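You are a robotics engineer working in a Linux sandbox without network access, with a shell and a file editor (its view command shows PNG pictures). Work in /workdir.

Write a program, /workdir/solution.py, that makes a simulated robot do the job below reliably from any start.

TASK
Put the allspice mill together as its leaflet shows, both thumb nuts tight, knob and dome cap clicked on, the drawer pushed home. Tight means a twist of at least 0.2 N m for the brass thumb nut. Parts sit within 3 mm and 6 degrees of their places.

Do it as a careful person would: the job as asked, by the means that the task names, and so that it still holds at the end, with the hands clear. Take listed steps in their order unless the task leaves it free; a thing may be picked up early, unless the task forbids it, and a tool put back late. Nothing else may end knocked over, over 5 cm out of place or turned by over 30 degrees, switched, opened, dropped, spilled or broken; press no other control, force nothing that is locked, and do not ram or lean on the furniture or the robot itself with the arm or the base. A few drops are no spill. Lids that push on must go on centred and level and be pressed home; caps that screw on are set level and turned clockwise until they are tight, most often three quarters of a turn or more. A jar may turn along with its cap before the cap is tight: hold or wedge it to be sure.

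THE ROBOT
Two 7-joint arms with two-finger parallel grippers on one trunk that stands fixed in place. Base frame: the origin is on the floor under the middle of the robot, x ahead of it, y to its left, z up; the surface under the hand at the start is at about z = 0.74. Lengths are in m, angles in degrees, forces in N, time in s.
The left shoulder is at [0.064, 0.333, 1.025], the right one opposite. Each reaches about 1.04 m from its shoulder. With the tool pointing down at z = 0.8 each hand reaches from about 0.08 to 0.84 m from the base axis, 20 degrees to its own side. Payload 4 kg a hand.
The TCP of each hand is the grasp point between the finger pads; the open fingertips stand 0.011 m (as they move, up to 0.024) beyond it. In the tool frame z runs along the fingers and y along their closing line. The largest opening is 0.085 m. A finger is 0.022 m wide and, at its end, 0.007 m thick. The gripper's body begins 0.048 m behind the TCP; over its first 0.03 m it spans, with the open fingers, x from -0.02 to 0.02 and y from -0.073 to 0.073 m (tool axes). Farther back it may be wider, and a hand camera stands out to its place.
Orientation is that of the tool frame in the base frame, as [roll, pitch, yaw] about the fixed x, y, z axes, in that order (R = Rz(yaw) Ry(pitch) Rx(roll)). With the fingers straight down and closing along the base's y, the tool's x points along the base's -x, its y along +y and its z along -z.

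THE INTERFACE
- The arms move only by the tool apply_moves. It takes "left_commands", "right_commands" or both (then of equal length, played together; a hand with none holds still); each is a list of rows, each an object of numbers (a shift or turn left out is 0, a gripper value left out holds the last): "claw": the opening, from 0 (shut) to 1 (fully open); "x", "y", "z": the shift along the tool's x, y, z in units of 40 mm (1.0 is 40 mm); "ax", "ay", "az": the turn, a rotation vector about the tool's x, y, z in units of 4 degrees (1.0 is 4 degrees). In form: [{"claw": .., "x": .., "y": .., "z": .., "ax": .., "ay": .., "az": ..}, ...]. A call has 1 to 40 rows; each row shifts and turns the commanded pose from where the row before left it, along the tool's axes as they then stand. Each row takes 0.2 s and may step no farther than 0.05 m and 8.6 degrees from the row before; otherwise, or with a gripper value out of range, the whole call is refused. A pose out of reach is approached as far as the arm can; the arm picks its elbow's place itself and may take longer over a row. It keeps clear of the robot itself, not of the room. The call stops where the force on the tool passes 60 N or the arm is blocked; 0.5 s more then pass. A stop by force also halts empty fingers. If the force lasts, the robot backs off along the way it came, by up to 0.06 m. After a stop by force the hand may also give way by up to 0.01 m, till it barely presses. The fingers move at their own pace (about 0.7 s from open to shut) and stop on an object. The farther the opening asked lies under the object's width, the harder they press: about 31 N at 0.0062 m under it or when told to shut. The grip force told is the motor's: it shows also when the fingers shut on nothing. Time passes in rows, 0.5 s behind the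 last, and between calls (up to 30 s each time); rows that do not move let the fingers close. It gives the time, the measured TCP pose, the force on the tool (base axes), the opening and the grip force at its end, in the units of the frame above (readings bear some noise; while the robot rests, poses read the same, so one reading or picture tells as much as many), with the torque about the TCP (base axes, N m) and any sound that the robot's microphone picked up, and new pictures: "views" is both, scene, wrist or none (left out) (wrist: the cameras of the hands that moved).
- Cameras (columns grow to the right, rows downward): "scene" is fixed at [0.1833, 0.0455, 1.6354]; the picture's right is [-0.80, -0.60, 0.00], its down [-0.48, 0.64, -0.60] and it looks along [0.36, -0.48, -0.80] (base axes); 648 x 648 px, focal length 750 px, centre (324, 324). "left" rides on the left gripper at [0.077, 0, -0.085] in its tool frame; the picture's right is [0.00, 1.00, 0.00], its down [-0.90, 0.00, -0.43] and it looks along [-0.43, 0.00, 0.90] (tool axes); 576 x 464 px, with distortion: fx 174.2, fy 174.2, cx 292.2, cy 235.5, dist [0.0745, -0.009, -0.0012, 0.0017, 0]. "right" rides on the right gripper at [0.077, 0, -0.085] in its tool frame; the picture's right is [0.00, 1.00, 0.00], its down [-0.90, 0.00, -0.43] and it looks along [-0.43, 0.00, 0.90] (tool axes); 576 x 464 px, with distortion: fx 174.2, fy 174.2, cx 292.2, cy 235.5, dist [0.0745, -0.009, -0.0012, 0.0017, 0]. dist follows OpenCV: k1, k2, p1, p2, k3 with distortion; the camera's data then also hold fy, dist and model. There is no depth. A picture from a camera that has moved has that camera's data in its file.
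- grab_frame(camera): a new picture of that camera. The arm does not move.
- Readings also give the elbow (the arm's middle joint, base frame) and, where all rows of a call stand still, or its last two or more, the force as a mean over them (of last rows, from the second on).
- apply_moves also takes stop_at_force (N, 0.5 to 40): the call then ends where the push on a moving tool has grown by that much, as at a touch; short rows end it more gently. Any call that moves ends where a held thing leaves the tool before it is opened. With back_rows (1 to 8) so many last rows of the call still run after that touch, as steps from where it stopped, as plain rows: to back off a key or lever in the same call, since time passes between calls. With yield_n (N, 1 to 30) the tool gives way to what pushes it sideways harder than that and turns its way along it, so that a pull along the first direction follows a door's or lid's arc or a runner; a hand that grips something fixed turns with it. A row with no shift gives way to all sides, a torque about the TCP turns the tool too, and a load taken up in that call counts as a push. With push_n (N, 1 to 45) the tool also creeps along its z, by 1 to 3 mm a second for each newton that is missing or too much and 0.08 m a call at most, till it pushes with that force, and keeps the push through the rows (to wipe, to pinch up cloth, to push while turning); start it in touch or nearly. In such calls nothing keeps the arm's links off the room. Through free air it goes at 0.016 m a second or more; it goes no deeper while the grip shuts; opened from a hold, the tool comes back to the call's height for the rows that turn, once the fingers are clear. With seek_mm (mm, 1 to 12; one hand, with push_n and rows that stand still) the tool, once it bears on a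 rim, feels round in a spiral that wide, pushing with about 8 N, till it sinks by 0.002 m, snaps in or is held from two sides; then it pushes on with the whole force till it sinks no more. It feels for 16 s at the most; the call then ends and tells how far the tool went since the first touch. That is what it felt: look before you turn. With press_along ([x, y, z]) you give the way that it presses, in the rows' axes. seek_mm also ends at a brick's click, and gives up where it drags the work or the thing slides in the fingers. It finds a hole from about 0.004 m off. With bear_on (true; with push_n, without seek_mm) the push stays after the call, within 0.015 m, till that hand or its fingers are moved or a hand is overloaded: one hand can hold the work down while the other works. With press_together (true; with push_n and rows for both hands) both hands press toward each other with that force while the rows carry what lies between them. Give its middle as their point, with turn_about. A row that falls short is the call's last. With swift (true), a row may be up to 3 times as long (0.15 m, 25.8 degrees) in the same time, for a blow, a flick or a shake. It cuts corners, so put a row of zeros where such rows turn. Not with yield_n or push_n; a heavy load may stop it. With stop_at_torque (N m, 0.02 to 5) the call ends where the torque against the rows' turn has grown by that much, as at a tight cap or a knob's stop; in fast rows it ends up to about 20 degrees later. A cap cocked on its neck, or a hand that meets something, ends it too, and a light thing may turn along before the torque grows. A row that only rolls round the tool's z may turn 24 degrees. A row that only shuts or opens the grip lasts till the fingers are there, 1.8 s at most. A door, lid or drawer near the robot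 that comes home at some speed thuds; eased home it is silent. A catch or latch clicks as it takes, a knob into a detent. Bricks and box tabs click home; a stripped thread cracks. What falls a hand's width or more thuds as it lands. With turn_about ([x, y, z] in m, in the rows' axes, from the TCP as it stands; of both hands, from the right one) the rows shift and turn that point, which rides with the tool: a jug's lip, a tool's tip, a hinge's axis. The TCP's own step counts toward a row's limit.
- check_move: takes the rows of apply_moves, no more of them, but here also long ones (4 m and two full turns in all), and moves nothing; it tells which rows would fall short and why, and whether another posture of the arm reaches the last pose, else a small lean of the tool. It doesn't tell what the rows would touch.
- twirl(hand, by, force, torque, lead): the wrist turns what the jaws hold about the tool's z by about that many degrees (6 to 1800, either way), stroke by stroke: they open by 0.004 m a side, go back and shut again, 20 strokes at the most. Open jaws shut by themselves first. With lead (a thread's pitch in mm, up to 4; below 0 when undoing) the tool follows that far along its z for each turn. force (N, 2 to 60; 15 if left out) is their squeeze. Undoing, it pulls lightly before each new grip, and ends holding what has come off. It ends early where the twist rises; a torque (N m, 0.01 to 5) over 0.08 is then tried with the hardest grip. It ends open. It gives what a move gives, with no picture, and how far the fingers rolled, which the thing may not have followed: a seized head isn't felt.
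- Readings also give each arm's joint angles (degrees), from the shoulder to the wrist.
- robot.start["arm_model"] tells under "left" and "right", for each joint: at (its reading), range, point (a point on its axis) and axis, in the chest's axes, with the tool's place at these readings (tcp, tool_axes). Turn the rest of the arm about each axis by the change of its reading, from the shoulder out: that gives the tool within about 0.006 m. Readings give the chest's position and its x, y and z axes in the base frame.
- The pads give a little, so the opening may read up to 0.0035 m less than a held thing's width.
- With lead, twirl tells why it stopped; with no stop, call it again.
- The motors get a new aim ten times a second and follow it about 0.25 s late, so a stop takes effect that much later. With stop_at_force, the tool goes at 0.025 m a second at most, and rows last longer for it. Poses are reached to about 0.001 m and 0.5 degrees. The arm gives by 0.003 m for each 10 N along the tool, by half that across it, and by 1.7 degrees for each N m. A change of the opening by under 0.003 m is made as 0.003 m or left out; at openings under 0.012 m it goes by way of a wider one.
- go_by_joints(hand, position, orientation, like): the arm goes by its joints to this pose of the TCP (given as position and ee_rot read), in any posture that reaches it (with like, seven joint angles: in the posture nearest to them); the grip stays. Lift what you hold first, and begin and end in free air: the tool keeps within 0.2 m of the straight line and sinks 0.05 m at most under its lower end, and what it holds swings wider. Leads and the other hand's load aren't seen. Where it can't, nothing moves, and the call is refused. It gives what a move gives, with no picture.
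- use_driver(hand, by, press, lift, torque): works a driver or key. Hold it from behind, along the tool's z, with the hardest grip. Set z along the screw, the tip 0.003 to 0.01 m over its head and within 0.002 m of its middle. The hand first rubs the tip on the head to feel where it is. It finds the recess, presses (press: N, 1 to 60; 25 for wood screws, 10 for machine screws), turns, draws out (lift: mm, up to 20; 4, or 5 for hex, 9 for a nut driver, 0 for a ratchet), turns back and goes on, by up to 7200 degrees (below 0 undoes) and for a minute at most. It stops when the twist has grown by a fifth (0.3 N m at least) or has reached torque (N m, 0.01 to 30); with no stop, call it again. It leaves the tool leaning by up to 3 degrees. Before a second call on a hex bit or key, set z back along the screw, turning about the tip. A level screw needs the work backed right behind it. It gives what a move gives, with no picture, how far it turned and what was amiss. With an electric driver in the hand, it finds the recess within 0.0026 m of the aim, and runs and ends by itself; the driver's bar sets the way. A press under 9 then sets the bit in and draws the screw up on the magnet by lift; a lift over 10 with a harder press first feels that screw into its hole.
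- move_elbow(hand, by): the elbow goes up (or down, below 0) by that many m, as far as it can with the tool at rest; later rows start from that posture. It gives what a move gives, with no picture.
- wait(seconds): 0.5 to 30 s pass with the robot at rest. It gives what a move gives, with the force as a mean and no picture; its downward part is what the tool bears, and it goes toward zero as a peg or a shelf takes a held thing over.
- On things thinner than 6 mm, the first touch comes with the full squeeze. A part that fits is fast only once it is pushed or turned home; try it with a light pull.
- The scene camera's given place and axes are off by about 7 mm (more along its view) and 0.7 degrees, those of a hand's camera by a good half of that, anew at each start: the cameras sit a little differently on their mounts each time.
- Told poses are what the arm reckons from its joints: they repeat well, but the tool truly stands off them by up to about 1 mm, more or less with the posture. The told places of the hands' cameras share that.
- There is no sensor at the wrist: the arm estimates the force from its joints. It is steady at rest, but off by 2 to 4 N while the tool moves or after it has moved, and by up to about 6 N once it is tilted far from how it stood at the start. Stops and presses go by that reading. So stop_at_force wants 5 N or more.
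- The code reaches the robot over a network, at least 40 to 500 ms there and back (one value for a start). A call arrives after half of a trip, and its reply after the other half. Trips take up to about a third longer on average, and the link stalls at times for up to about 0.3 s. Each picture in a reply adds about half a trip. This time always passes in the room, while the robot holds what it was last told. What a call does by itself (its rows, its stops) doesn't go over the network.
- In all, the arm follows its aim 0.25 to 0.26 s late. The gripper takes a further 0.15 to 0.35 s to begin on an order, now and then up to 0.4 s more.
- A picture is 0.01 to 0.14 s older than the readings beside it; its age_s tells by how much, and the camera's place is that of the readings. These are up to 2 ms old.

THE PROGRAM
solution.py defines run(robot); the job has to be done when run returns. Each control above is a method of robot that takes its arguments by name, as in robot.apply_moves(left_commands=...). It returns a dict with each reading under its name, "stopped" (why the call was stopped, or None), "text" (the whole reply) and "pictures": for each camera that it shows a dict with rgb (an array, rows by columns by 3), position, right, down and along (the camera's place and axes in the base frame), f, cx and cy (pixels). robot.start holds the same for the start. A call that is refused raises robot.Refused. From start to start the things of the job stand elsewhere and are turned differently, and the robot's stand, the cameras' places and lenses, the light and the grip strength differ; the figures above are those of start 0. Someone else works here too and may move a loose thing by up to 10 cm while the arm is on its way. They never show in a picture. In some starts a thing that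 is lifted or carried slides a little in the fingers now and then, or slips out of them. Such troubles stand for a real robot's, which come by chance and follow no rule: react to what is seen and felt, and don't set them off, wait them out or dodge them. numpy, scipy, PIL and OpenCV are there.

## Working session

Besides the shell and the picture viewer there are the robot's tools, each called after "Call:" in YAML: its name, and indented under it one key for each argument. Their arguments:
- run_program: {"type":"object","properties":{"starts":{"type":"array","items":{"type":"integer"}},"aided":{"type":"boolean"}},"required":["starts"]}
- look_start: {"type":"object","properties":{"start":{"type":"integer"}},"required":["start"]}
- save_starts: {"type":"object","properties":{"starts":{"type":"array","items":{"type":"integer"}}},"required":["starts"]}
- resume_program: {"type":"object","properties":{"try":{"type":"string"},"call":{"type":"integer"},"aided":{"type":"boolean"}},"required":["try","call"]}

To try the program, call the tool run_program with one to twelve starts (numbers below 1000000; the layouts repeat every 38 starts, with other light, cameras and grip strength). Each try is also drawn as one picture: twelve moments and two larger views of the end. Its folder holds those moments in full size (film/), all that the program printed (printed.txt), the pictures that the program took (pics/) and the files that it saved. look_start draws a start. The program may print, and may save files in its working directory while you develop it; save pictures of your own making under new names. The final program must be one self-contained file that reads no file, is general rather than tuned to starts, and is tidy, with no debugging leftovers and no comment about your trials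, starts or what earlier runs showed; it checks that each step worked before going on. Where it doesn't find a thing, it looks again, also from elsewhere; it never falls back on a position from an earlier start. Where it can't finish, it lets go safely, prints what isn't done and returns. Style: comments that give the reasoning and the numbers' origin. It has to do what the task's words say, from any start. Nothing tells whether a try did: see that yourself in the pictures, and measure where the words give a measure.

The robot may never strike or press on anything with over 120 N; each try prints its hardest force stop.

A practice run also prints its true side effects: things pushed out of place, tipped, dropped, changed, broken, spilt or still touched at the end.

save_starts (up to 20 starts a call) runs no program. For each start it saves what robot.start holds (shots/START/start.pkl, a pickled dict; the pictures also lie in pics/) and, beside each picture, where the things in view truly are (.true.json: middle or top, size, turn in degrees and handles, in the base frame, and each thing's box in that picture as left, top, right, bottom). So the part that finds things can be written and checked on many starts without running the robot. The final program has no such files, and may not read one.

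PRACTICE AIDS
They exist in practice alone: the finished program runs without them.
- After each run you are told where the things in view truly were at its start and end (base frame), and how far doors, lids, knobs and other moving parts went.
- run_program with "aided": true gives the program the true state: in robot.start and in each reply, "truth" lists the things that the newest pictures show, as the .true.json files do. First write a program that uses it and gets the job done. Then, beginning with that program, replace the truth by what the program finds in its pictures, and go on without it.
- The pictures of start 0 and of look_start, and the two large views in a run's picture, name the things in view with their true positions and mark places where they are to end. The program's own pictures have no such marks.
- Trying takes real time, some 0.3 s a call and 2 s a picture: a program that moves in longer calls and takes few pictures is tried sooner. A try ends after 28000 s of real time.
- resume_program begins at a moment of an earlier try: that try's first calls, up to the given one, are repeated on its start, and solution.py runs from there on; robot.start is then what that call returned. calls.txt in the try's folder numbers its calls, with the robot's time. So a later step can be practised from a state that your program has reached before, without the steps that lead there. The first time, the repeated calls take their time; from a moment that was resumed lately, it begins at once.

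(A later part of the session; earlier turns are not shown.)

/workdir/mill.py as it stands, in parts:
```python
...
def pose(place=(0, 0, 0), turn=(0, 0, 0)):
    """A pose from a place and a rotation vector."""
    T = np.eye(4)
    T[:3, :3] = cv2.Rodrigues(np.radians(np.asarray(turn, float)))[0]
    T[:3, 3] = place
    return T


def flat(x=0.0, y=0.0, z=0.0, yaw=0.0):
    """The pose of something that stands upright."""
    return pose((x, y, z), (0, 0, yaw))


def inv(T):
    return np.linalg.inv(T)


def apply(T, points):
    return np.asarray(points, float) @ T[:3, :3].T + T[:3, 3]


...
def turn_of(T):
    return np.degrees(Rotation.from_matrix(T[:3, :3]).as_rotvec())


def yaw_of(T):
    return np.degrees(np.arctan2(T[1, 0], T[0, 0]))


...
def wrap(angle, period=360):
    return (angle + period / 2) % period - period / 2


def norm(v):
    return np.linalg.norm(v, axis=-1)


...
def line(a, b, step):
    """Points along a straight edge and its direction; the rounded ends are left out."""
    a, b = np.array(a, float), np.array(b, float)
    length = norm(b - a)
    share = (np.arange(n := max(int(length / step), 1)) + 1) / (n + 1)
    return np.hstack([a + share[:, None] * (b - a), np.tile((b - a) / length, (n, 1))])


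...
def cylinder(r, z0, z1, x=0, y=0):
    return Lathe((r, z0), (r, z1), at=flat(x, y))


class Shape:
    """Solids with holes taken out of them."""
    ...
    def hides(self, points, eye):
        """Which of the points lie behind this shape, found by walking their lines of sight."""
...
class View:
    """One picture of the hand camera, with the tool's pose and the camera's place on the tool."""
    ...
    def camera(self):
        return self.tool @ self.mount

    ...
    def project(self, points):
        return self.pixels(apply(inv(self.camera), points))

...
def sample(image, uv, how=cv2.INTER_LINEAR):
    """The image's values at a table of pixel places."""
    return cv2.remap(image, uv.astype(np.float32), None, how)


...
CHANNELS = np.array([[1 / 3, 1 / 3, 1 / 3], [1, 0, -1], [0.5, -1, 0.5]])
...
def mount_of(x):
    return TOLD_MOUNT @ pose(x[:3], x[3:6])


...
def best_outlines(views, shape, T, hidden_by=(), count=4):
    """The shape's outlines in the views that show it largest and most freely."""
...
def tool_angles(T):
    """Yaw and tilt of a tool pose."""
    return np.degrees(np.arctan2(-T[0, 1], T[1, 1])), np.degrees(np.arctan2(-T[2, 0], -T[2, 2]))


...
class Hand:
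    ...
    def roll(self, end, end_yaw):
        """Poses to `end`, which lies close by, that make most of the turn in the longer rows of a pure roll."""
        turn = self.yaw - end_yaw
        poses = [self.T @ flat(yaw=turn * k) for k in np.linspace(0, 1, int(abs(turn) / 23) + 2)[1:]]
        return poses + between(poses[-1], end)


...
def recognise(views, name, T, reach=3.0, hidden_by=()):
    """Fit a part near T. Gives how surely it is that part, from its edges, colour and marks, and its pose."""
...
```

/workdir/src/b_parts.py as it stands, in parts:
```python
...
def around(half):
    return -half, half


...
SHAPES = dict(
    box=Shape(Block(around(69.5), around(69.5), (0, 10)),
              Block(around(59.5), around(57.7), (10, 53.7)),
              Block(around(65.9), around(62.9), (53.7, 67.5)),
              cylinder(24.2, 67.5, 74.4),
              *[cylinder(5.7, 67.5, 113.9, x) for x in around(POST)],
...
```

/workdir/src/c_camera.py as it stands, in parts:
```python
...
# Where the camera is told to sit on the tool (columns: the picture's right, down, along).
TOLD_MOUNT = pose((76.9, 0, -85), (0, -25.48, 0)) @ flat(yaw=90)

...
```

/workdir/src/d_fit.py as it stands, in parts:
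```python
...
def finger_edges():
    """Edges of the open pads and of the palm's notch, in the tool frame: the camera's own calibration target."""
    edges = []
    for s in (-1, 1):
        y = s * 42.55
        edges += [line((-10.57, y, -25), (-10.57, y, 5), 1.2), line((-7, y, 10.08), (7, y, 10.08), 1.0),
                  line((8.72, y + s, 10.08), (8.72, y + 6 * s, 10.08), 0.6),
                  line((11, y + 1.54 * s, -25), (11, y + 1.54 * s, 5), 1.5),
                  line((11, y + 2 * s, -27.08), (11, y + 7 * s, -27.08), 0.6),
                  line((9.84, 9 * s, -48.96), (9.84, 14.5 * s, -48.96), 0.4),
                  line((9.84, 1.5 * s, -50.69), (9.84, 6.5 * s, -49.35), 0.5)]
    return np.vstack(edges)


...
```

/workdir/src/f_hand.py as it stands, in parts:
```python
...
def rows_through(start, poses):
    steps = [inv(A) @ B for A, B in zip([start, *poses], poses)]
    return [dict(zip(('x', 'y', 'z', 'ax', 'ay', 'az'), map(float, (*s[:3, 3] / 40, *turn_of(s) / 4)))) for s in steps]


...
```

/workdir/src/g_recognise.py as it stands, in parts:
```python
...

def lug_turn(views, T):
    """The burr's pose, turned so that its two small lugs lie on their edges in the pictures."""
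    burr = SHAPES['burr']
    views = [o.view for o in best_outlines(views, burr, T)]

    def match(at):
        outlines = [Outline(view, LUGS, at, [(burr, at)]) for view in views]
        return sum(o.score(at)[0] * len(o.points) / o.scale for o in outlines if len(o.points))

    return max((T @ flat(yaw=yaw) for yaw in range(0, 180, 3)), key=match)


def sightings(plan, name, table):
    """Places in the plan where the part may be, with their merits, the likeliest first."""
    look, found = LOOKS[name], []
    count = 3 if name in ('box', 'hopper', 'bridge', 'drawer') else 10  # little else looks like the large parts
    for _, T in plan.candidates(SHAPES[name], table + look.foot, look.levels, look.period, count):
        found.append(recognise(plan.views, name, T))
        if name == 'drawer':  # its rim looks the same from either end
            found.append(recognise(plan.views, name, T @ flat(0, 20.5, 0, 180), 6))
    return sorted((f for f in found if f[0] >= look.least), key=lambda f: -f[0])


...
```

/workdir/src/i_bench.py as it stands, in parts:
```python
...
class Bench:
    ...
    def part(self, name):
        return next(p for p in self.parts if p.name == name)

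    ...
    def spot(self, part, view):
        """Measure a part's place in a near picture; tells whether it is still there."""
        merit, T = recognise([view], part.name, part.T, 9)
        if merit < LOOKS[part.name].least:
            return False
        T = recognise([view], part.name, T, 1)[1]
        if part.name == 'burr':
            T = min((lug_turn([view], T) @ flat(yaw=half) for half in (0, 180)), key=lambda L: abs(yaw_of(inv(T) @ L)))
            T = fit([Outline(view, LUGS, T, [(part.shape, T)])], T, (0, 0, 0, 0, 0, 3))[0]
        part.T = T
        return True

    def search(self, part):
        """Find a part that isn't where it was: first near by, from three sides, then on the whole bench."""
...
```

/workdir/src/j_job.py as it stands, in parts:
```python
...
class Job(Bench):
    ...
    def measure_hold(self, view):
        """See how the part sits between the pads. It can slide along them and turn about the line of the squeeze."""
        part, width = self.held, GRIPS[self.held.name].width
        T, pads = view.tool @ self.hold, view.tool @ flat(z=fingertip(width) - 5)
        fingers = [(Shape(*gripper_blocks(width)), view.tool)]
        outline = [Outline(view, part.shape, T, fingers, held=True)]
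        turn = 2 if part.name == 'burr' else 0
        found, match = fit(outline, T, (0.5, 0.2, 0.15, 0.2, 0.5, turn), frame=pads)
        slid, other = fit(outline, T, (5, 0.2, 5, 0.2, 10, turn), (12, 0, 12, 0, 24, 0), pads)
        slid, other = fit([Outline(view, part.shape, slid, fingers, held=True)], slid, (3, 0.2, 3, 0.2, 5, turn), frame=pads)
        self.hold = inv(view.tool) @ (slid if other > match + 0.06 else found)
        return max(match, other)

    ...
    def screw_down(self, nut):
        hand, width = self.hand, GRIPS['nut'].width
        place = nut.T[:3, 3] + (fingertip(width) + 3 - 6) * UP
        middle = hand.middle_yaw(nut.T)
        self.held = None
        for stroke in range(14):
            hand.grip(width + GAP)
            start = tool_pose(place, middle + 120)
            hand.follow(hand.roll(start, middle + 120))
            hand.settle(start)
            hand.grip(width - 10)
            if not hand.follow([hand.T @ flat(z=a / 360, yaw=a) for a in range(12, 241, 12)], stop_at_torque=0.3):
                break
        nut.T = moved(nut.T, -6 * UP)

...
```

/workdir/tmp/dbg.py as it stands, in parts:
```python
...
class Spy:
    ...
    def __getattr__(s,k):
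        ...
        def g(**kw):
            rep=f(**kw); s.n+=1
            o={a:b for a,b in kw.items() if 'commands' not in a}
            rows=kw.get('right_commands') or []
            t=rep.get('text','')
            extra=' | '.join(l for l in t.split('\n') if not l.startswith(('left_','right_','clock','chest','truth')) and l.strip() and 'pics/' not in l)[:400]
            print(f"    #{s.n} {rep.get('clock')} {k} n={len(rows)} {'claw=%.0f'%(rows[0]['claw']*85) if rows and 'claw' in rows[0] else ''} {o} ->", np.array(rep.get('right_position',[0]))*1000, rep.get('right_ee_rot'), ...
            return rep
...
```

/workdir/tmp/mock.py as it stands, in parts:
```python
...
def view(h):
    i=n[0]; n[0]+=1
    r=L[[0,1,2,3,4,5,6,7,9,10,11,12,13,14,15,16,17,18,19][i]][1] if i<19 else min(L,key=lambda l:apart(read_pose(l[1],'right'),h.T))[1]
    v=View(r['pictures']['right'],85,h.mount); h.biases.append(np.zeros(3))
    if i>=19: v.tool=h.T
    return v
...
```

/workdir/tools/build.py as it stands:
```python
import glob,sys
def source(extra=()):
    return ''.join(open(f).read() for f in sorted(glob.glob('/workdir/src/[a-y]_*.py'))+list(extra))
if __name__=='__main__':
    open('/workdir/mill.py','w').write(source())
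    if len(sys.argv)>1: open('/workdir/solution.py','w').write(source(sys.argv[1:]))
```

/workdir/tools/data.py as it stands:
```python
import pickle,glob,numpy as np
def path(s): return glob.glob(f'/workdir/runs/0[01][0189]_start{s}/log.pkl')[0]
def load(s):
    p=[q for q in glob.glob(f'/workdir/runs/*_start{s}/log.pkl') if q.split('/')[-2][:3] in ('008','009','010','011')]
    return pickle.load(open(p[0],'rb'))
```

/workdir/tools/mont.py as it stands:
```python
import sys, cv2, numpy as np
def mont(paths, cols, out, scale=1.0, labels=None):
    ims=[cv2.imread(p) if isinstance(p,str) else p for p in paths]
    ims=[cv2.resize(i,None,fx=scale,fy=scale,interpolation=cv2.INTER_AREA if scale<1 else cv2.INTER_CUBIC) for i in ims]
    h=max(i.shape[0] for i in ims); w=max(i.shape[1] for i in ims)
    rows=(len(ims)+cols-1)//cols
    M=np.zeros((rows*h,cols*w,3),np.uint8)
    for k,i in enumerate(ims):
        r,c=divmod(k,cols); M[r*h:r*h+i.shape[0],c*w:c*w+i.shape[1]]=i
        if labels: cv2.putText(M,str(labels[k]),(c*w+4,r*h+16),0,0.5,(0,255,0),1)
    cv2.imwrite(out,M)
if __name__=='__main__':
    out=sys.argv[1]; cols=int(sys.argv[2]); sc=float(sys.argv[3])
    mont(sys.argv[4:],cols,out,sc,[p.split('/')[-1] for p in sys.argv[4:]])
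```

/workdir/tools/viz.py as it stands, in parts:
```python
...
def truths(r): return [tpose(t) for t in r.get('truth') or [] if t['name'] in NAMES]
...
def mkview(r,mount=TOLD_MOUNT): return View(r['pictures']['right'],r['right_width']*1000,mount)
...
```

```bash
cd /workdir && python3 - <<'E'
s=open('src/f_hand.py').read()
s=s.replace("map(float, (*s[:3, 3] / 40, *turn_of(s) / 4)))) for s in steps]","np.r_[s[:3, 3] / 40, turn_of(s) / 4].round(5).tolist())) for s in steps]")
open('src/f_hand.py','w').write(s)
s=open('src/j_job.py').read()
s=s.replace("[hand.T @ flat(z=a / 360, yaw=a) for a in range(12, 241, 12)]","[hand.T @ flat(z=0.5, yaw=a) for a in range(0, 241, 12)]")
open('src/j_job.py','w').write(s)
E
python3 tools/build.py tmp/dbg.py; export OMP_NUM_THREADS=1 OPENBLAS_NUM_THREADS=1; time python3 tmp/mock.py; grep -v '^    #' /tmp/mock/log.txt | cut -c1-200 | tail -6
```

```text
555 seat off (box frame) [0. 0. 0.]
558 sink knob True calls 1 off (tool frame xy, z) [-0.26 -0.   -1.5 ]
562 check knob dz -16.3 q 0.09 
579 hold drawer q 0.07 [-12.47  -0.38  -9.96  -0.08  23.82  -0.01] w 55.5 tool yaw 172 tilt -30
579 box q 0.03 [0. 0.] -0.00
595 end cpu 21
real	0m21.559s
user	0m21.351s
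sys	0m0.103s
```

Call:
run_program:
  starts: [0,2,26]
  aided: true

```text
start 0: the program ran to its end; ended at 91 s after 25 calls; force stops 0; side effects: none; picture: runs/014_start0/film.png
truly, at the start (base frame, m): walnut mill box middle [0.655, -0.371, 0.806], turned -92.0 degrees; ring burr middle [0.648, -0.549, 0.75], turned -131.0 degrees; burr spindle middle [0.704, -0.183, 0.804], turned -88.0 degrees; copper hopper middle [0.568, -0.223, 0.763], turned 1.0 degrees; iron bridge middle [0.648, -0.15, 0.767], turned -88.0 degrees; brass bush middle [0.508, -0.202, 0.75], turned 115.0 degrees; red grind ring middle [0.604, -0.712, 0.747], turned -42.0 degrees; steel crank middle [0.441, -0.294, 0.749], turned 4.0 degrees; catch drawer middle [0.427, -0.486, 0.76], turned 149.0 degrees; brass thumb nut middle [0.5, -0.386, 0.747], turned 72.0 degrees; brass thumb nut middle [0.733, -0.678, 0.747], turned -152.0 degrees; black dome cap middle [0.724, -0.476, 0.749], turned 9.0 degrees; walnut crank knob middle [0.509, -0.511, 0.754], turned 3.0 degrees; cork stopper middle [0.482, -0.049, 0.752], turned -90.0 degrees; cork stopper middle [0.482, 0.013, 0.752], turned -90.0 degrees; cork stopper middle [0.482, 0.075, 0.752], turned -90.0 degrees
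truly, at the end (base frame, m): walnut mill box middle [0.655, -0.371, 0.806], turned -92.0 degrees; ring burr middle [0.648, -0.549, 0.75], turned -131.0 degrees; burr spindle middle [0.704, -0.183, 0.804], turned -88.0 degrees; copper hopper middle [0.568, -0.223, 0.763], turned 1.0 degrees; iron bridge middle [0.648, -0.15, 0.767], turned -88.0 degrees; brass bush middle [0.508, -0.202, 0.75], turned 115.0 degrees; red grind ring middle [0.604, -0.712, 0.747], turned -42.0 degrees; steel crank middle [0.441, -0.294, 0.749], turned 4.0 degrees; catch drawer middle [0.427, -0.486, 0.76], turned 149.0 degrees; brass thumb nut middle [0.5, -0.386, 0.747], turned 72.0 degrees; brass thumb nut middle [0.733, -0.678, 0.747], turned -152.0 degrees; black dome cap middle [0.724, -0.476, 0.749], turned 9.0 degrees; walnut crank knob middle [0.509, -0.511, 0.754], turned 3.0 degrees; mill leaflet middle [0.862, -0.353, 0.873], turned -88.0 degrees; lemongrass stalk middle [0.497, 0.399, 0.787], turned -90.0 degrees; top rail middle [0.497, 0.225, 0.746], turned -88.0 degrees
e "solution.py", line 1290, in do
    self.take(part, lambda: self.choose_grip(part, step))
    ~~~~~~~~~^^^^^^^^^^^^^^^^^^^^^^^^^^^^^^^^^^^^^^^^^^^^
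  File "solution.py", line 1144, in take
    raise Trouble(f"the {part.name} couldn't be made out")
<run_path>.Trouble: the burr couldn't be made out

start 2: the program ran to its end; ended at 90 s after 25 calls; force stops 0; side effects: none; picture: runs/014_start2/film.png
truly, at the start (base frame, m): walnut mill box middle [0.652, -0.369, 0.806], turned -82.0 degrees; ring burr middle [0.549, -0.578, 0.75], turned 7.0 degrees; burr spindle middle [0.715, -0.2, 0.804], turned -90.0 degrees; copper hopper middle [0.412, -0.267, 0.763], turned -159.0 degrees; iron bridge middle [0.66, -0.165, 0.767], turned -90.0 degrees; brass bush middle [0.601, -0.09, 0.75], turned 34.0 degrees; red grind ring middle [0.404, -0.556, 0.747], turned 167.0 degrees; steel crank middle [0.659, -0.562, 0.749], turned 41.0 degrees; catch drawer middle [0.554, -0.228, 0.76], turned -103.0 degrees; brass thumb nut middle [0.471, -0.472, 0.747], turned 173.0 degrees; brass thumb nut middle [0.53, -0.353, 0.747], turned 172.0 degrees; black dome cap middle [0.595, -0.713, 0.749], turned -154.0 degrees; walnut crank knob middle [0.539, -0.517, 0.754], turned 43.0 degrees; header sign middle [0.701, 0.015, 0.83], turned -90.0 degrees; rack upright middle [0.627, -0.013, 0.782], turned -90.0 degrees; rack upright middle [0.627, 0.043, 0.782], turned -90.0 degrees
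truly, at the end (base frame, m): walnut mill box middle [0.652, -0.369, 0.806], turned -82.0 degrees; ring burr middle [0.549, -0.578, 0.75], turned 7.0 degrees; burr spindle middle [0.715, -0.2, 0.804], turned -90.0 degrees; copper hopper middle [0.412, -0.267, 0.763], turned -159.0 degrees; iron bridge middle [0.66, -0.165, 0.767], turned -90.0 degrees; brass bush middle [0.601, -0.09, 0.75], turned 34.0 degrees; red grind ring middle [0.404, -0.556, 0.747], turned 167.0 degrees; steel crank middle [0.659, -0.562, 0.749], turned 41.0 degrees; catch drawer middle [0.554, -0.228, 0.76], turned -103.0 degrees; brass thumb nut middle [0.471, -0.472, 0.747], turned 173.0 degrees; brass thumb nut middle [0.53, -0.353, 0.747], turned 172.0 degrees; black dome cap middle [0.595, -0.713, 0.749], turned -154.0 degrees; walnut crank knob middle [0.539, -0.517, 0.754], turned 43.0 degrees; lemongrass stalk middle [0.497, 0.399, 0.787], turned -90.0 degrees; mill leaflet middle [0.865, -0.355, 0.873], turned -92.0 degrees; top rail middle [0.497, 0.225, 0.746], turned -88.0 degrees
e "solution.py", line 1290, in do
    self.take(part, lambda: self.choose_grip(part, step))
    ~~~~~~~~~^^^^^^^^^^^^^^^^^^^^^^^^^^^^^^^^^^^^^^^^^^^^
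  File "solution.py", line 1144, in take
    raise Trouble(f"the {part.name} couldn't be made out")
<run_path>.Trouble: the burr couldn't be made out

start 26: the program ran to its end; ended at 83 s after 25 calls; force stops 0; side effects: none; picture: runs/014_start26/film.png
truly, at the start (base frame, m): walnut mill box middle [0.647, -0.385, 0.806], turned -87.0 degrees; ring burr middle [0.511, -0.625, 0.75], turned -37.0 degrees; burr spindle middle [0.661, -0.225, 0.804], turned -87.0 degrees; copper hopper middle [0.478, -0.11, 0.763], turned 175.0 degrees; iron bridge middle [0.604, -0.194, 0.767], turned -87.0 degrees; brass bush middle [0.802, -0.049, 0.75], turned -100.0 degrees; red grind ring middle [0.578, -0.716, 0.747], turned 2.0 degrees; steel crank middle [0.509, -0.368, 0.749], turned -130.0 degrees; catch drawer middle [0.47, -0.225, 0.76], turned 63.0 degrees; brass thumb nut middle [0.382, -0.526, 0.747], turned -80.0 degrees; brass thumb nut middle [0.387, -0.398, 0.747], turned -12.0 degrees; black dome cap middle [0.436, -0.372, 0.749], turned -87.0 degrees; walnut crank knob middle [0.642, -0.599, 0.754], turned 82.0 degrees; cork stopper middle [0.482, 0.013, 0.752], turned -90.0 degrees; cork stopper middle [0.482, -0.049, 0.752], turned -90.0 degrees; cork stopper middle [0.482, 0.075, 0.752], turned -90.0 degrees
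truly, at the end (base frame, m): walnut mill box middle [0.647, -0.385, 0.806], turned -87.0 degrees; ring burr middle [0.511, -0.625, 0.75], turned -37.0 degrees; burr spindle middle [0.661, -0.225, 0.804], turned -87.0 degrees; copper hopper middle [0.478, -0.11, 0.763], turned 175.0 degrees; iron bridge middle [0.604, -0.194, 0.767], turned -87.0 degrees; brass bush middle [0.802, -0.049, 0.75], turned -100.0 degrees; red grind ring middle [0.578, -0.716, 0.747], turned 2.0 degrees; steel crank middle [0.509, -0.368, 0.749], turned -130.0 degrees; catch drawer middle [0.47, -0.225, 0.76], turned 63.0 degrees; brass thumb nut middle [0.382, -0.526, 0.747], turned -80.0 degrees; brass thumb nut middle [0.387, -0.398, 0.747], turned -12.0 degrees; black dome cap middle [0.436, -0.372, 0.749], turned -87.0 degrees; walnut crank knob middle [0.642, -0.599, 0.754], turned 82.0 degrees; lemongrass stalk middle [0.497, 0.399, 0.787], turned -90.0 degrees; mill leaflet middle [0.865, -0.413, 0.873], turned -89.0 degrees; top rail middle [0.497, 0.225, 0.746], turned -88.0 degrees
e "solution.py", line 1290, in do
    self.take(part, lambda: self.choose_grip(part, step))
    ~~~~~~~~~^^^^^^^^^^^^^^^^^^^^^^^^^^^^^^^^^^^^^^^^^^^^
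  File "solution.py", line 1144, in take
    raise Trouble(f"the {part.name} couldn't be made out")
<run_path>.Trouble: the burr couldn't be made out
```

```bash
cd /workdir && cat > tools/zm.py <<'E'
# montage of debug crops: zm.py cols size glob...
import sys,glob,cv2,numpy as np
cols,size=int(sys.argv[1]),int(sys.argv[2]); fs=[f for g in sys.argv[3:] for f in sorted(glob.glob(g))]
ims=[]
for f in fs:
    im=cv2.resize(cv2.imread(f),(size,size),interpolation=cv2.INTER_AREA); cv2.putText(im,f.split('/')[-2].split('start')[-1],(3,size-5),0,0.4,(0,255,255),1,cv2.LINE_AA); ims.append(im)
while len(ims)%cols: ims.append(ims[0]*0)
cv2.imwrite('/workdir/tmp/m.png',np.vstack([np.hstack(ims[i:i+cols]) for i in range(0,len(ims),cols)])); print(len(fs))
E
for s in 0 2 26; do grep -v '^    #' runs/014_start$s/log.txt | head -8 | cut -c1-330; done; grep '^    #' runs/014_start0/log.txt | tail -3 | cut -c1-600; python3 tools/zm.py 5 240 'runs/014_start*/z*.jpg'
```

```text
54 mount [-1.21 -1.01  1.15  0.01  0.03  0.47] table 740.8 bias [ 0.6  -0.28  0.87] cpu 14
54 box 655,-371,-92; ring 604,-713,0; cap 724,-476,0; nut 501,-386,0; bush 509,-202,0; hopper 569,-224,0; knob 509,-511,0; nut 733,-679,0; bridge 649,-150,92; drawer 428,-486,149; burr 648,-549,48; spindle 705,-183,0; crank 405,-296,4;
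72 spot burr True merit 0.57 moved [ 0.03 -0.32  0.  ] 76.8 tool yaw 48 tilt -0 truth [ 648. -549.  750.] foot 740 yaw -131.0 tilt 0
77 spot burr True merit 0.68 moved [0.02 0.37 0.  ] -75.9 tool yaw 125 tilt -0 truth [ 648. -549.  750.] foot 740 yaw -131.0 tilt 0
81 spot burr True merit 0.59 moved [-0.27 -0.32  0.  ] -64.8 tool yaw 49 tilt -0 truth [ 648. -549.  750.] foot 740 yaw -131.0 tilt 0
86 spot burr True merit 0.73 moved [-0.22  0.11  0.  ] 65.0 tool yaw 164 tilt -0 truth [ 648. -549.  750.] foot 740 yaw -131.0 tilt 0
91 spot burr True merit 0.58 moved [ 0.21 -0.25  0.  ] 72.1 tool yaw 49 tilt -0 truth [ 648. -549.  750.] foot 740 yaw -131.0 tilt 0
91 TROUBLE the burr couldn't be made out
57 mount [-4.5   1.15 -3.84 -0.57  0.11  0.07] table 741.6 bias [ 0.83 -0.1   0.95] cpu 14
57 box 652,-369,-82; ring 404,-555,0; cap 596,-713,0; nut 530,-353,0; nut 472,-472,0; knob 540,-517,0; bridge 660,-164,90; bush 601,-90,0; hopper 412,-266,0; drawer 553,-228,-103; burr 549,-578,60; crank 633,-585,41; spindle 715,-199,0;
75 spot burr True merit 0.69 moved [-0.22 -0.1   0.  ] 66.9 tool yaw 60 tilt 0 truth [ 549. -578.  750.] foot 740 yaw 7.0 tilt 0
79 spot burr True merit 0.75 moved [0.37 0.12 0.  ] 59.5 tool yaw 127 tilt -0 truth [ 549. -578.  750.] foot 740 yaw 7.0 tilt 0
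82 spot burr True merit 0.75 moved [-0.08  0.07  0.  ] -66.4 tool yaw 186 tilt 0 truth [ 549. -578.  750.] foot 740 yaw 7.0 tilt 0
86 spot burr True merit 0.78 moved [ 0.14 -0.13  0.  ] 66.4 tool yaw 120 tilt 0 truth [ 549. -578.  750.] foot 740 yaw 7.0 tilt 0
90 spot burr True merit 0.75 moved [-0.17  0.04  0.  ] -60.9 tool yaw 186 tilt -0 truth [ 549. -578.  750.] foot 740 yaw 7.0 tilt 0
90 TROUBLE the burr couldn't be made out
52 mount [-0.18 -0.81 -1.89  0.03 -0.04  0.11] table 740.4 bias [-0.77  0.1   0.92] cpu 14
52 box 648,-385,-87; ring 578,-716,0; cap 437,-372,0; hopper 479,-110,0; bridge 605,-193,93; nut 388,-398,0; bush 803,-49,0; knob 642,-598,0; nut 383,-525,0; drawer 471,-225,63; burr 511,-625,141; crank 533,-340,-130; spindle 662,-225,0;
69 spot burr True merit 0.65 moved [-0.28 -0.17  0.  ] 65.2 tool yaw 141 tilt 0 truth [ 511. -625.  750.] foot 740 yaw -37.0 tilt 0
72 spot burr True merit 0.71 moved [-0.05 -0.15  0.  ] -62.6 tool yaw 206 tilt -0 truth [ 511. -625.  750.] foot 740 yaw -37.0 tilt 0
76 spot burr True merit 0.65 moved [-0.26  0.3   0.  ] 65.6 tool yaw 144 tilt 0 truth [ 511. -625.  750.] foot 740 yaw -37.0 tilt 0
80 spot burr True merit 0.72 moved [ 0.49 -0.15  0.  ] -64.8 tool yaw 209 tilt -0 truth [ 511. -625.  750.] foot 740 yaw -37.0 tilt 0
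83 spot burr True merit 0.66 moved [-0.22 -0.02  0.  ] -63.0 tool yaw 145 tilt -0 truth [ 511. -625.  750.] foot 740 yaw -37.0 tilt 0
83 TROUBLE the burr couldn't be made out
    #23 80.8 apply_moves n=15 claw=56 {'views': 'wrist'} -> [ 647.6 -549.1  825.6] [179.9, -0.1, -131.3] F [1.4, 2.4, 2.0] T [-0.48, 0.21, 0.1] w 0.0564 0.0 right joints allow a turn about the tool's z of: [90.0, -310.0]
    #24 85.9 apply_moves n=20 claw=56 {'views': 'wrist'} -> [ 648.4 -549.5  828.7] [180.0, -0.1, -15.9] F [0.7, 0.8, 0.5] T [-0.37, -0.01, 0.0] w 0.0564 0.1 right joints allow a turn about the tool's z of: [210.0, -190.0]
    #25 91.0 apply_moves n=20 claw=56 {'views': 'wrist'} -> [ 647.9 -549.3  827.2] [179.8, 0.0, -130.9] F [-0.6, 1.5, -0.5] T [-0.1, -0.08, 0.12] w 0.0564 0.1 right joints allow a turn about the tool's z of: [90.0, -310.0]
15
```

View /workdir/tmp/m.png

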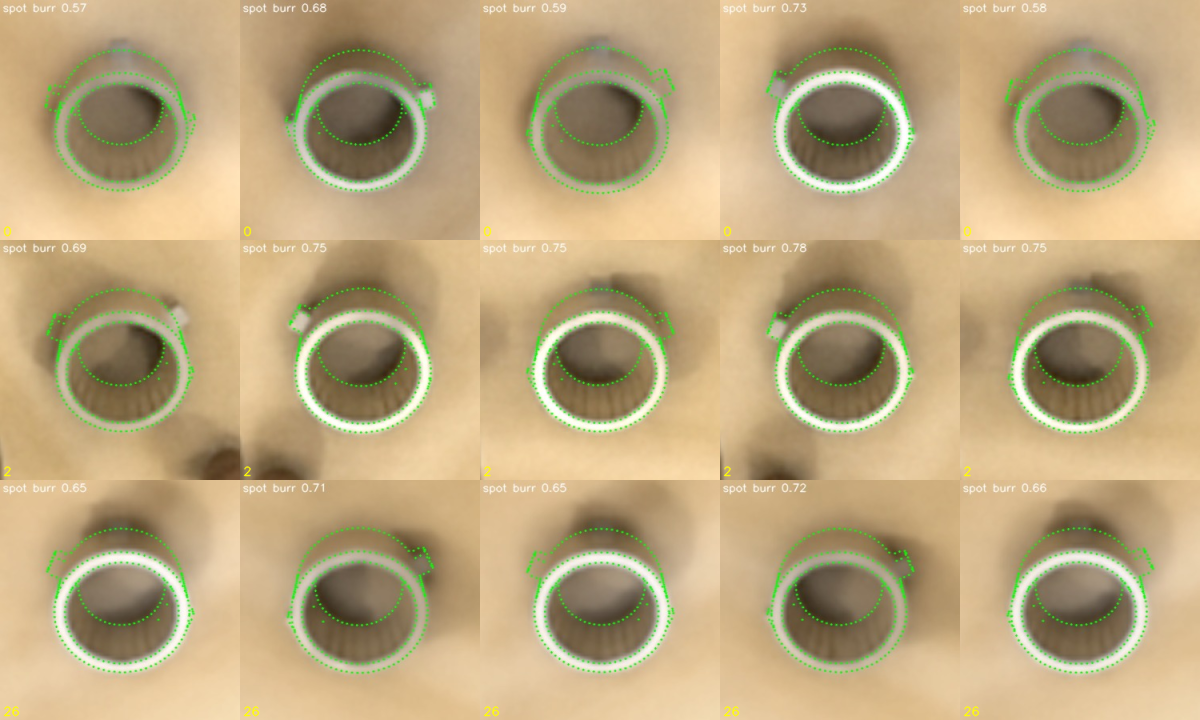

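```bash
cd /workdir && cat >> tools/viz.py <<'E'
def kept(path):
    f=open(path+'/views.pkl','rb'); out=[]
    while True:
        try: d=pickle.load(f)
        except EOFError: return out
        v=View.__new__(View); v.__dict__.update(d['view']); v.rgb=cv2.imdecode(v.rgb,1); d['view']=v; out.append(d)
E
cat > tmp/lug.py <<'E'
import sys; sys.path.insert(0,'/workdir/tools')
from viz import *
D=pickle.load(open('/workdir/tmp/dims.pkl','rb'))
def profile(view,T):
    a=np.radians(np.arange(0,360,2.)); ring=np.c_[np.cos(a),np.sin(a),0*a]
    pts=np.array([ring*r+(0,0,6.2) for r in (21.5,22.8)])
    uv=view.project(apply(T,pts))
    c=(np.log(sample(view.rgb.astype(np.float32),uv)+25)@CHANNELS.T).mean(0)
    rim=np.median(np.log(sample(view.rgb.astype(np.float32),view.project(apply(T,ring*18.2+(0,0,20)))[None])[0]+25)@CHANNELS.T,0)
    body=Shape(cylinder(20.7,0,20.5))
    vis=~body.hides(pts[0],apply(inv(T),view.camera[:3,3]))&(sample(view.free,uv,cv2.INTER_NEAREST)[0]>0)
    out=[]
    for f in (c[:,1],norm((c-rim)*(0.3,1,1))):
        mid=np.mean([np.roll(f,k) for k in range(-2,3)],0)
        l,r=(np.mean([np.roll(f,s*k) for k in range(5,9)],0)-mid for s in(-1,1))
        ok=vis&np.roll(vis,7)&np.roll(vis,-7)
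        out.append((np.minimum(l,r)+0.25*np.abs(l-r))*ok)
    return np.array(out).reshape(2,2,90).sum(1)
for s,ty in ((0,-131),(2,7),(26,-37)):
    K=kept(f'runs/014_start{s}'); tot=0
    for d in K:
        v=d['view']; T=[p[1] for p in d['parts'] if p[0]=='burr'][0]; T=flat(*T[:3,3]); T=recognise([v],'burr',T,2)[1]; T=flat(*T[:3,3])
        p=profile(v,T); tot=tot+p
        print(s,'rel %.0f'%wrap(tool_angles(v.tool)[0]-ty,180),wrap(p.argmax(1)*2-ty,180),p.max(1),end=' | ')
    print('ALL',wrap(tot.argmax(1)*2-ty,180))
E=[]
for s in range(38):
    log=load(s)[1:10]; V=[mkview(r,mount_of(D['S'][s]['m'])) for t,r in log]
    T0=[T for t,r in log for n,T in truths(r) if n=='burr'][0]; T=flat(T0[0,3],T0[1,3],739.6)
    T=recognise(V,'burr',T,4)[1]; T=flat(*T[:3,3]); O=best_outlines(V,SHAPES['burr'],T,count=6)
    tot=sum(profile(o.view,T)/o.scale**2 for o in O); E.append(wrap(tot.argmax(1)*2-yaw_of(T0),180))
print(np.array(E).T.astype(int))
E
export OMP_NUM_THREADS=1 OPENBLAS_NUM_THREADS=1; python3 tmp/lug.py
```

```text
0 rel -1 [-3.  9.] [0.19 0.04] | 0 rel 76 [1. 1.] [0.18 0.2 ] | 0 rel -0 [ -1. -13.] [0.19 0.03] | 0 rel -65 [1. 1.] [0.25 0.23] | 0 rel 0 [ -1. -13.] [0.19 0.04] | ALL [1. 1.]
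2 rel 53 [-1. -1.] [0.27 0.21] | 2 rel -60 [1. 1.] [0.25 0.29] | 2 rel -1 [-1. -1.] [0.18 0.11] | 2 rel -67 [1. 1.] [0.25 0.28] | 2 rel -1 [-1.  1.] [0.17 0.09] | ALL [-1. -1.]
26 rel -2 [1. 1.] [0.18 0.15] | 26 rel 63 [-1. -1.] [0.2 0.2] | 26 rel 1 [1. 1.] [0.17 0.15] | 26 rel 66 [1. 1.] [0.17 0.17] | 26 rel 2 [1. 1.] [0.16 0.14] | ALL [1. 1.]
[[-1  1 -1  0  0 -1  3  0  0 -2  0  0 -1  1 -5 -2  1  1  0  1 -1  2 -2  0  0  0 -1  0  0  0 -2  0  0  2  1  0 -3  0]
 [ 3  1 -1  0  2 -1 11  0  0 -4 -2  0 -1 -1 -5 -2 -3 -1  0 -1 -1  0 14 -2  0 -2  7  2 -6 10 -2  0 -2  2  1  8 11  0]]
```

```bash
cd /workdir && python3 - <<'E'
s=open('src/g_recognise.py').read()
old=s[s.index('def lug_turn'):s.index('def sightings')]
new='''def lug_turn(views, T):
    """The burr's pose, turned to its two small lugs: they are less yellow than the table on either side of them."""
    a, marks = np.radians(np.arange(360)), np.zeros(360)
    tops = np.array([np.c_[r * np.cos(a), r * np.sin(a), 6.2 + 0 * a] for r in (21.5, 22.8)])
    for outline in best_outlines(views, SHAPES['burr'], T, count=6):
        view = outline.view
        uv = view.project(apply(T, tops))
        yellow = (np.log(sample(view.rgb.astype(np.float32), uv) + 25) @ CHANNELS[1]).mean(axis=0)
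        yellow = ndimage.uniform_filter1d(yellow, 9, mode='wrap')
        hidden = Shape(cylinder(20.7, 0, 20.5)).hides(tops[0], apply(inv(T), view.camera[:3, 3]))
        hidden = ndimage.maximum_filter1d(hidden | (sample(view.free, uv, cv2.INTER_NEAREST)[0] == 0), 29, mode='wrap')
        left, right = (np.roll(yellow, side) - yellow for side in around(14))  # a lug is 16 degrees wide
        marks += (np.minimum(left, right) + np.abs(left - right) / 4) * ~hidden / outline.scale ** 2
    return T @ flat(yaw=wrap(np.argmax(ndimage.gaussian_filter1d(marks[:180] + marks[180:], 2, mode='wrap')), 180))


'''
s=s.replace(old,new); open('src/g_recognise.py','w').write(s)
s=open('src/b_parts.py').read()
s=''.join(l for l in s.splitlines(True) if not l.startswith('LUGS')); open('src/b_parts.py','w').write(s)
s=open('src/i_bench.py').read()
old=s[s.index("        if part.name == 'burr':\n            T = min("):s.index("        return True\n\n    def search")]
s=s.replace(old,"        part.T = lug_turn([view], T) if part.name == 'burr' else T\n"); open('src/i_bench.py','w').write(s)
s=open('src/j_job.py').read()
s=s.replace("        turn = 2 if part.name == 'burr' else 0\n","").replace("0.5, turn)","0.5, 0)").replace("10, turn)","10, 0)").replace("5, turn)","5, 0)")
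open('src/j_job.py','w').write(s)
s=open('src/c_camera.py').read()
s=s.replace("pose((76.9, 0, -85)","pose((76.9, 0, -84.2)"); open('src/c_camera.py','w').write(s)
s=open('src/d_fit.py').read()
old=s[s.index("        edges += [line((-10.57"):s.index("    return np.vstack(edges)")]
new='''        edges += [line((-10.57, y, -24), (-10.57, y, 6), 1.2), line((-7, y, 10.88), (7, y, 10.88), 1.0),
                  line((8.72, y + s, 10.88), (8.72, y + 6 * s, 10.88), 0.6),
                  line((11, y + 1.54 * s, -24), (11, y + 1.54 * s, 6), 1.5),
                  line((11, y + 2 * s, -26.28), (11, y + 7 * s, -26.28), 0.6),
                  line((9.84, 9 * s, -48.16), (9.84, 14.5 * s, -48.16), 0.4),
                  line((9.84, 1.5 * s, -49.89), (9.84, 6.5 * s, -48.55), 0.5)]
'''
s=s.replace(old,new); open('src/d_fit.py','w').write(s)
s=open('tmp/dbg.py').read()
s=s.replace("and 'pics/' not in l)","and 'pics/' not in l and 'joints allow' not in l)"); open('tmp/dbg.py','w').write(s)
E
python3 tools/build.py tmp/dbg.py; export OMP_NUM_THREADS=1 OPENBLAS_NUM_THREADS=1; python3 tmp/mock.py; grep -v '^    #' /tmp/mock/log.txt | cut -c1-300 | sed -n '1,2p;$p'
python3 - <<'E'
import sys; sys.path.insert(0,'/workdir/tools')
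from viz import *
for s,ty in ((0,-131),(2,7),(26,-37)):
    for d in kept(f'runs/014_start{s}'):
        v=d['view']; T=[p[1] for p in d['parts'] if p[0]=='burr'][0]; T=recognise([v],'burr',flat(*T[:3,3]),2)[1]
        print(round(wrap(yaw_of(lug_turn([v],T))-ty,180)),end=' ')
E
```

```text
51 mount [ 1.03 -1.78 -5.51 -0.15  0.18 -0.61] table 739.5 bias [0. 0. 0.] cpu 14
51 box 658,-443,82; cap 489,-548,0; ring 428,-765,0; bridge 658,-268,90; hopper 556,-226,0; nut 484,-481,0; knob 655,-787,0; nut 571,-578,0; bush 484,-288,0; drawer 374,-415,38; burr 437,-669,59; spindle 713,-303,0; crank 706,-626,-158;
603 end cpu 19
-2 2 -1 0 -1 -1 0 -2 0 -1 0 0 0 1 0 
```

Call:
run_program:
  starts: [0,2,26]
  aided: true

```text
start 0: the program ran to its end; ended at 394 s after 169 calls; force stops 0; side effects: none; picture: runs/015_start0/film.png
truly, at the start (base frame, m): walnut mill box middle [0.655, -0.371, 0.806], turned -92.0 degrees; ring burr middle [0.648, -0.549, 0.75], turned -131.0 degrees; burr spindle middle [0.704, -0.183, 0.804], turned -88.0 degrees; copper hopper middle [0.568, -0.223, 0.763], turned 1.0 degrees; iron bridge middle [0.648, -0.15, 0.767], turned -88.0 degrees; brass bush middle [0.508, -0.202, 0.75], turned 115.0 degrees; red grind ring middle [0.604, -0.712, 0.747], turned -42.0 degrees; steel crank middle [0.441, -0.294, 0.749], turned 4.0 degrees; catch drawer middle [0.427, -0.486, 0.76], turned 149.0 degrees; brass thumb nut middle [0.5, -0.386, 0.747], turned 72.0 degrees; brass thumb nut middle [0.733, -0.678, 0.747], turned -152.0 degrees; black dome cap middle [0.724, -0.476, 0.749], turned 9.0 degrees; walnut crank knob middle [0.509, -0.511, 0.754], turned 3.0 degrees; cork stopper middle [0.482, -0.049, 0.752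], turned -90.0 degrees; cork stopper middle [0.482, 0.013, 0.752], turned -90.0 degrees; cork stopper middle [0.482, 0.075, 0.752], turned -90.0 degrees
truly, at the end (base frame, m): walnut mill box middle [0.655, -0.371, 0.806], turned -92.0 degrees; ring burr middle [0.655, -0.371, 0.818], turned -90.0 degrees; burr spindle middle [0.655, -0.372, 0.856], turned -95.0 degrees; copper hopper middle [0.656, -0.372, 0.831], turned -35.0 degrees; iron bridge middle [0.654, -0.37, 0.858], turned -92.0 degrees; brass bush middle [0.508, -0.202, 0.75], turned 115.0 degrees; red grind ring middle [0.604, -0.712, 0.747], turned -42.0 degrees; steel crank middle [0.441, -0.294, 0.749], turned 4.0 degrees; catch drawer middle [0.427, -0.486, 0.76], turned 149.0 degrees; brass thumb nut middle [0.653, -0.423, 0.869], turned 45.0 degrees; brass thumb nut middle [0.733, -0.678, 0.747], turned -152.0 degrees; black dome cap middle [0.724, -0.476, 0.749], turned 9.0 degrees; walnut crank knob middle [0.509, -0.511, 0.754], turned 3.0 degrees; mill leaflet middle [0.862, -0.353, 0.873], turned -88.0 degrees; lemongrass stalk middle [0.497, 0.399, 0.787], turned -90.0 degrees; top rail middle [0.497, 0.225, 0.746], turned -88.0 degrees
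~^^^^^^
  File "solution.py", line 1289, in do
    self.take(part, lambda: self.choose_grip(part, step))
    ~~~~~~~~~^^^^^^^^^^^^^^^^^^^^^^^^^^^^^^^^^^^^^^^^^^^^
  File "solution.py", line 1157, in take
    raise Trouble(f"the {part.name} wasn't gripped")
<run_path>.Trouble: the nut wasn't gripped

start 2: the program ran to its end; ended at 349 s after 152 calls; force stops 0; side effects: none; picture: runs/015_start2/film.png
truly, at the start (base frame, m): walnut mill box middle [0.652, -0.369, 0.806], turned -82.0 degrees; ring burr middle [0.549, -0.578, 0.75], turned 7.0 degrees; burr spindle middle [0.715, -0.2, 0.804], turned -90.0 degrees; copper hopper middle [0.412, -0.267, 0.763], turned -159.0 degrees; iron bridge middle [0.66, -0.165, 0.767], turned -90.0 degrees; brass bush middle [0.601, -0.09, 0.75], turned 34.0 degrees; red grind ring middle [0.404, -0.556, 0.747], turned 167.0 degrees; steel crank middle [0.659, -0.562, 0.749], turned 41.0 degrees; catch drawer middle [0.554, -0.228, 0.76], turned -103.0 degrees; brass thumb nut middle [0.471, -0.472, 0.747], turned 173.0 degrees; brass thumb nut middle [0.53, -0.353, 0.747], turned 172.0 degrees; black dome cap middle [0.595, -0.713, 0.749], turned -154.0 degrees; walnut crank knob middle [0.539, -0.517, 0.754], turned 43.0 degrees; header sign middle [0.701, 0.015, 0.83], turned -90.0 degrees; rack upright middle [0.627, -0.013, 0.782], turned -90.0 degrees; rack upright middle [0.627, 0.043, 0.782], turned -90.0 degrees
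truly, at the end (base frame, m): walnut mill box middle [0.652, -0.369, 0.806], turned -82.0 degrees; ring burr middle [0.652, -0.369, 0.818], turned -81.0 degrees; burr spindle middle [0.652, -0.37, 0.856], turned -81.0 degrees; copper hopper middle [0.651, -0.369, 0.831], turned -167.0 degrees; iron bridge middle [0.652, -0.369, 0.858], turned -82.0 degrees; brass bush middle [0.601, -0.09, 0.75], turned 34.0 degrees; red grind ring middle [0.404, -0.556, 0.747], turned 167.0 degrees; steel crank middle [0.659, -0.562, 0.749], turned 41.0 degrees; catch drawer middle [0.554, -0.228, 0.76], turned -103.0 degrees; brass thumb nut middle [0.471, -0.472, 0.747], turned 173.0 degrees; brass thumb nut middle [0.659, -0.421, 0.869], turned 158.0 degrees; black dome cap middle [0.595, -0.713, 0.749], turned -154.0 degrees; walnut crank knob middle [0.539, -0.517, 0.754], turned 43.0 degrees; lemongrass stalk middle [0.497, 0.399, 0.787], turned -90.0 degrees; spindle stand middle [0.687, -0.165, 0.751], turned -90.0 degrees; mill leaflet middle [0.865, -0.355, 0.873], turned -92.0 degrees
~^^^^^^
  File "solution.py", line 1289, in do
    self.take(part, lambda: self.choose_grip(part, step))
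    ~~~~~~~~~^^^^^^^^^^^^^^^^^^^^^^^^^^^^^^^^^^^^^^^^^^^^
  File "solution.py", line 1157, in take
    raise Trouble(f"the {part.name} wasn't gripped")
<run_path>.Trouble: the nut wasn't gripped

start 26: the program ran to its end; ended at 690 s after 305 calls; force stops 0; side effects: none; picture: runs/015_start26/film.png
truly, at the start (base frame, m): walnut mill box middle [0.647, -0.385, 0.806], turned -87.0 degrees; ring burr middle [0.511, -0.625, 0.75], turned -37.0 degrees; burr spindle middle [0.661, -0.225, 0.804], turned -87.0 degrees; copper hopper middle [0.478, -0.11, 0.763], turned 175.0 degrees; iron bridge middle [0.604, -0.194, 0.767], turned -87.0 degrees; brass bush middle [0.802, -0.049, 0.75], turned -100.0 degrees; red grind ring middle [0.578, -0.716, 0.747], turned 2.0 degrees; steel crank middle [0.509, -0.368, 0.749], turned -130.0 degrees; catch drawer middle [0.47, -0.225, 0.76], turned 63.0 degrees; brass thumb nut middle [0.382, -0.526, 0.747], turned -80.0 degrees; brass thumb nut middle [0.387, -0.398, 0.747], turned -12.0 degrees; black dome cap middle [0.436, -0.372, 0.749], turned -87.0 degrees; walnut crank knob middle [0.642, -0.599, 0.754], turned 82.0 degrees; cork stopper middle [0.482, 0.013, 0.752], turned -90.0 degrees; cork stopper middle [0.482, -0.049, 0.752], turned -90.0 degrees; cork stopper middle [0.482, 0.075, 0.752], turned -90.0 degrees
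truly, at the end (base frame, m): walnut mill box middle [0.652, -0.383, 0.806], turned -89.0 degrees; ring burr middle [0.652, -0.383, 0.818], turned -89.0 degrees; copper hopper middle [0.652, -0.382, 0.831], turned 170.0 degrees; iron bridge middle [0.652, -0.382, 0.858], turned -90.0 degrees; brass bush middle [0.651, -0.383, 0.864], turned -130.0 degrees; red grind ring middle [0.652, -0.383, 0.881], turned 18.0 degrees; steel crank middle [0.542, -0.319, 0.749], turned -133.0 degrees; catch drawer middle [0.47, -0.225, 0.76], turned 63.0 degrees; brass thumb nut middle [0.518, -0.415, 0.747], turned -48.0 degrees; brass thumb nut middle [0.653, -0.435, 0.869], turned -40.0 degrees; black dome cap middle [0.436, -0.372, 0.749], turned -87.0 degrees; walnut crank knob middle [0.642, -0.599, 0.754], turned 82.0 degrees; spindle stand middle [0.631, -0.192, 0.751], turned -87.0 degrees; cork stopper middle [0.482, -0.049, 0.752], turned -90.0 degrees; mill leaflet middle [0.865, -0.413, 0.873], turned -89.0 degrees; rack upright middle [0.627, -0.013, 0.782], turned -90.0 degrees
^^^^^
  File "solution.py", line 1289, in do
    self.take(part, lambda: self.choose_grip(part, step))
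    ~~~~~~~~~^^^^^^^^^^^^^^^^^^^^^^^^^^^^^^^^^^^^^^^^^^^^
  File "solution.py", line 1157, in take
    raise Trouble(f"the {part.name} wasn't gripped")
<run_path>.Trouble: the crank wasn't gripped
```

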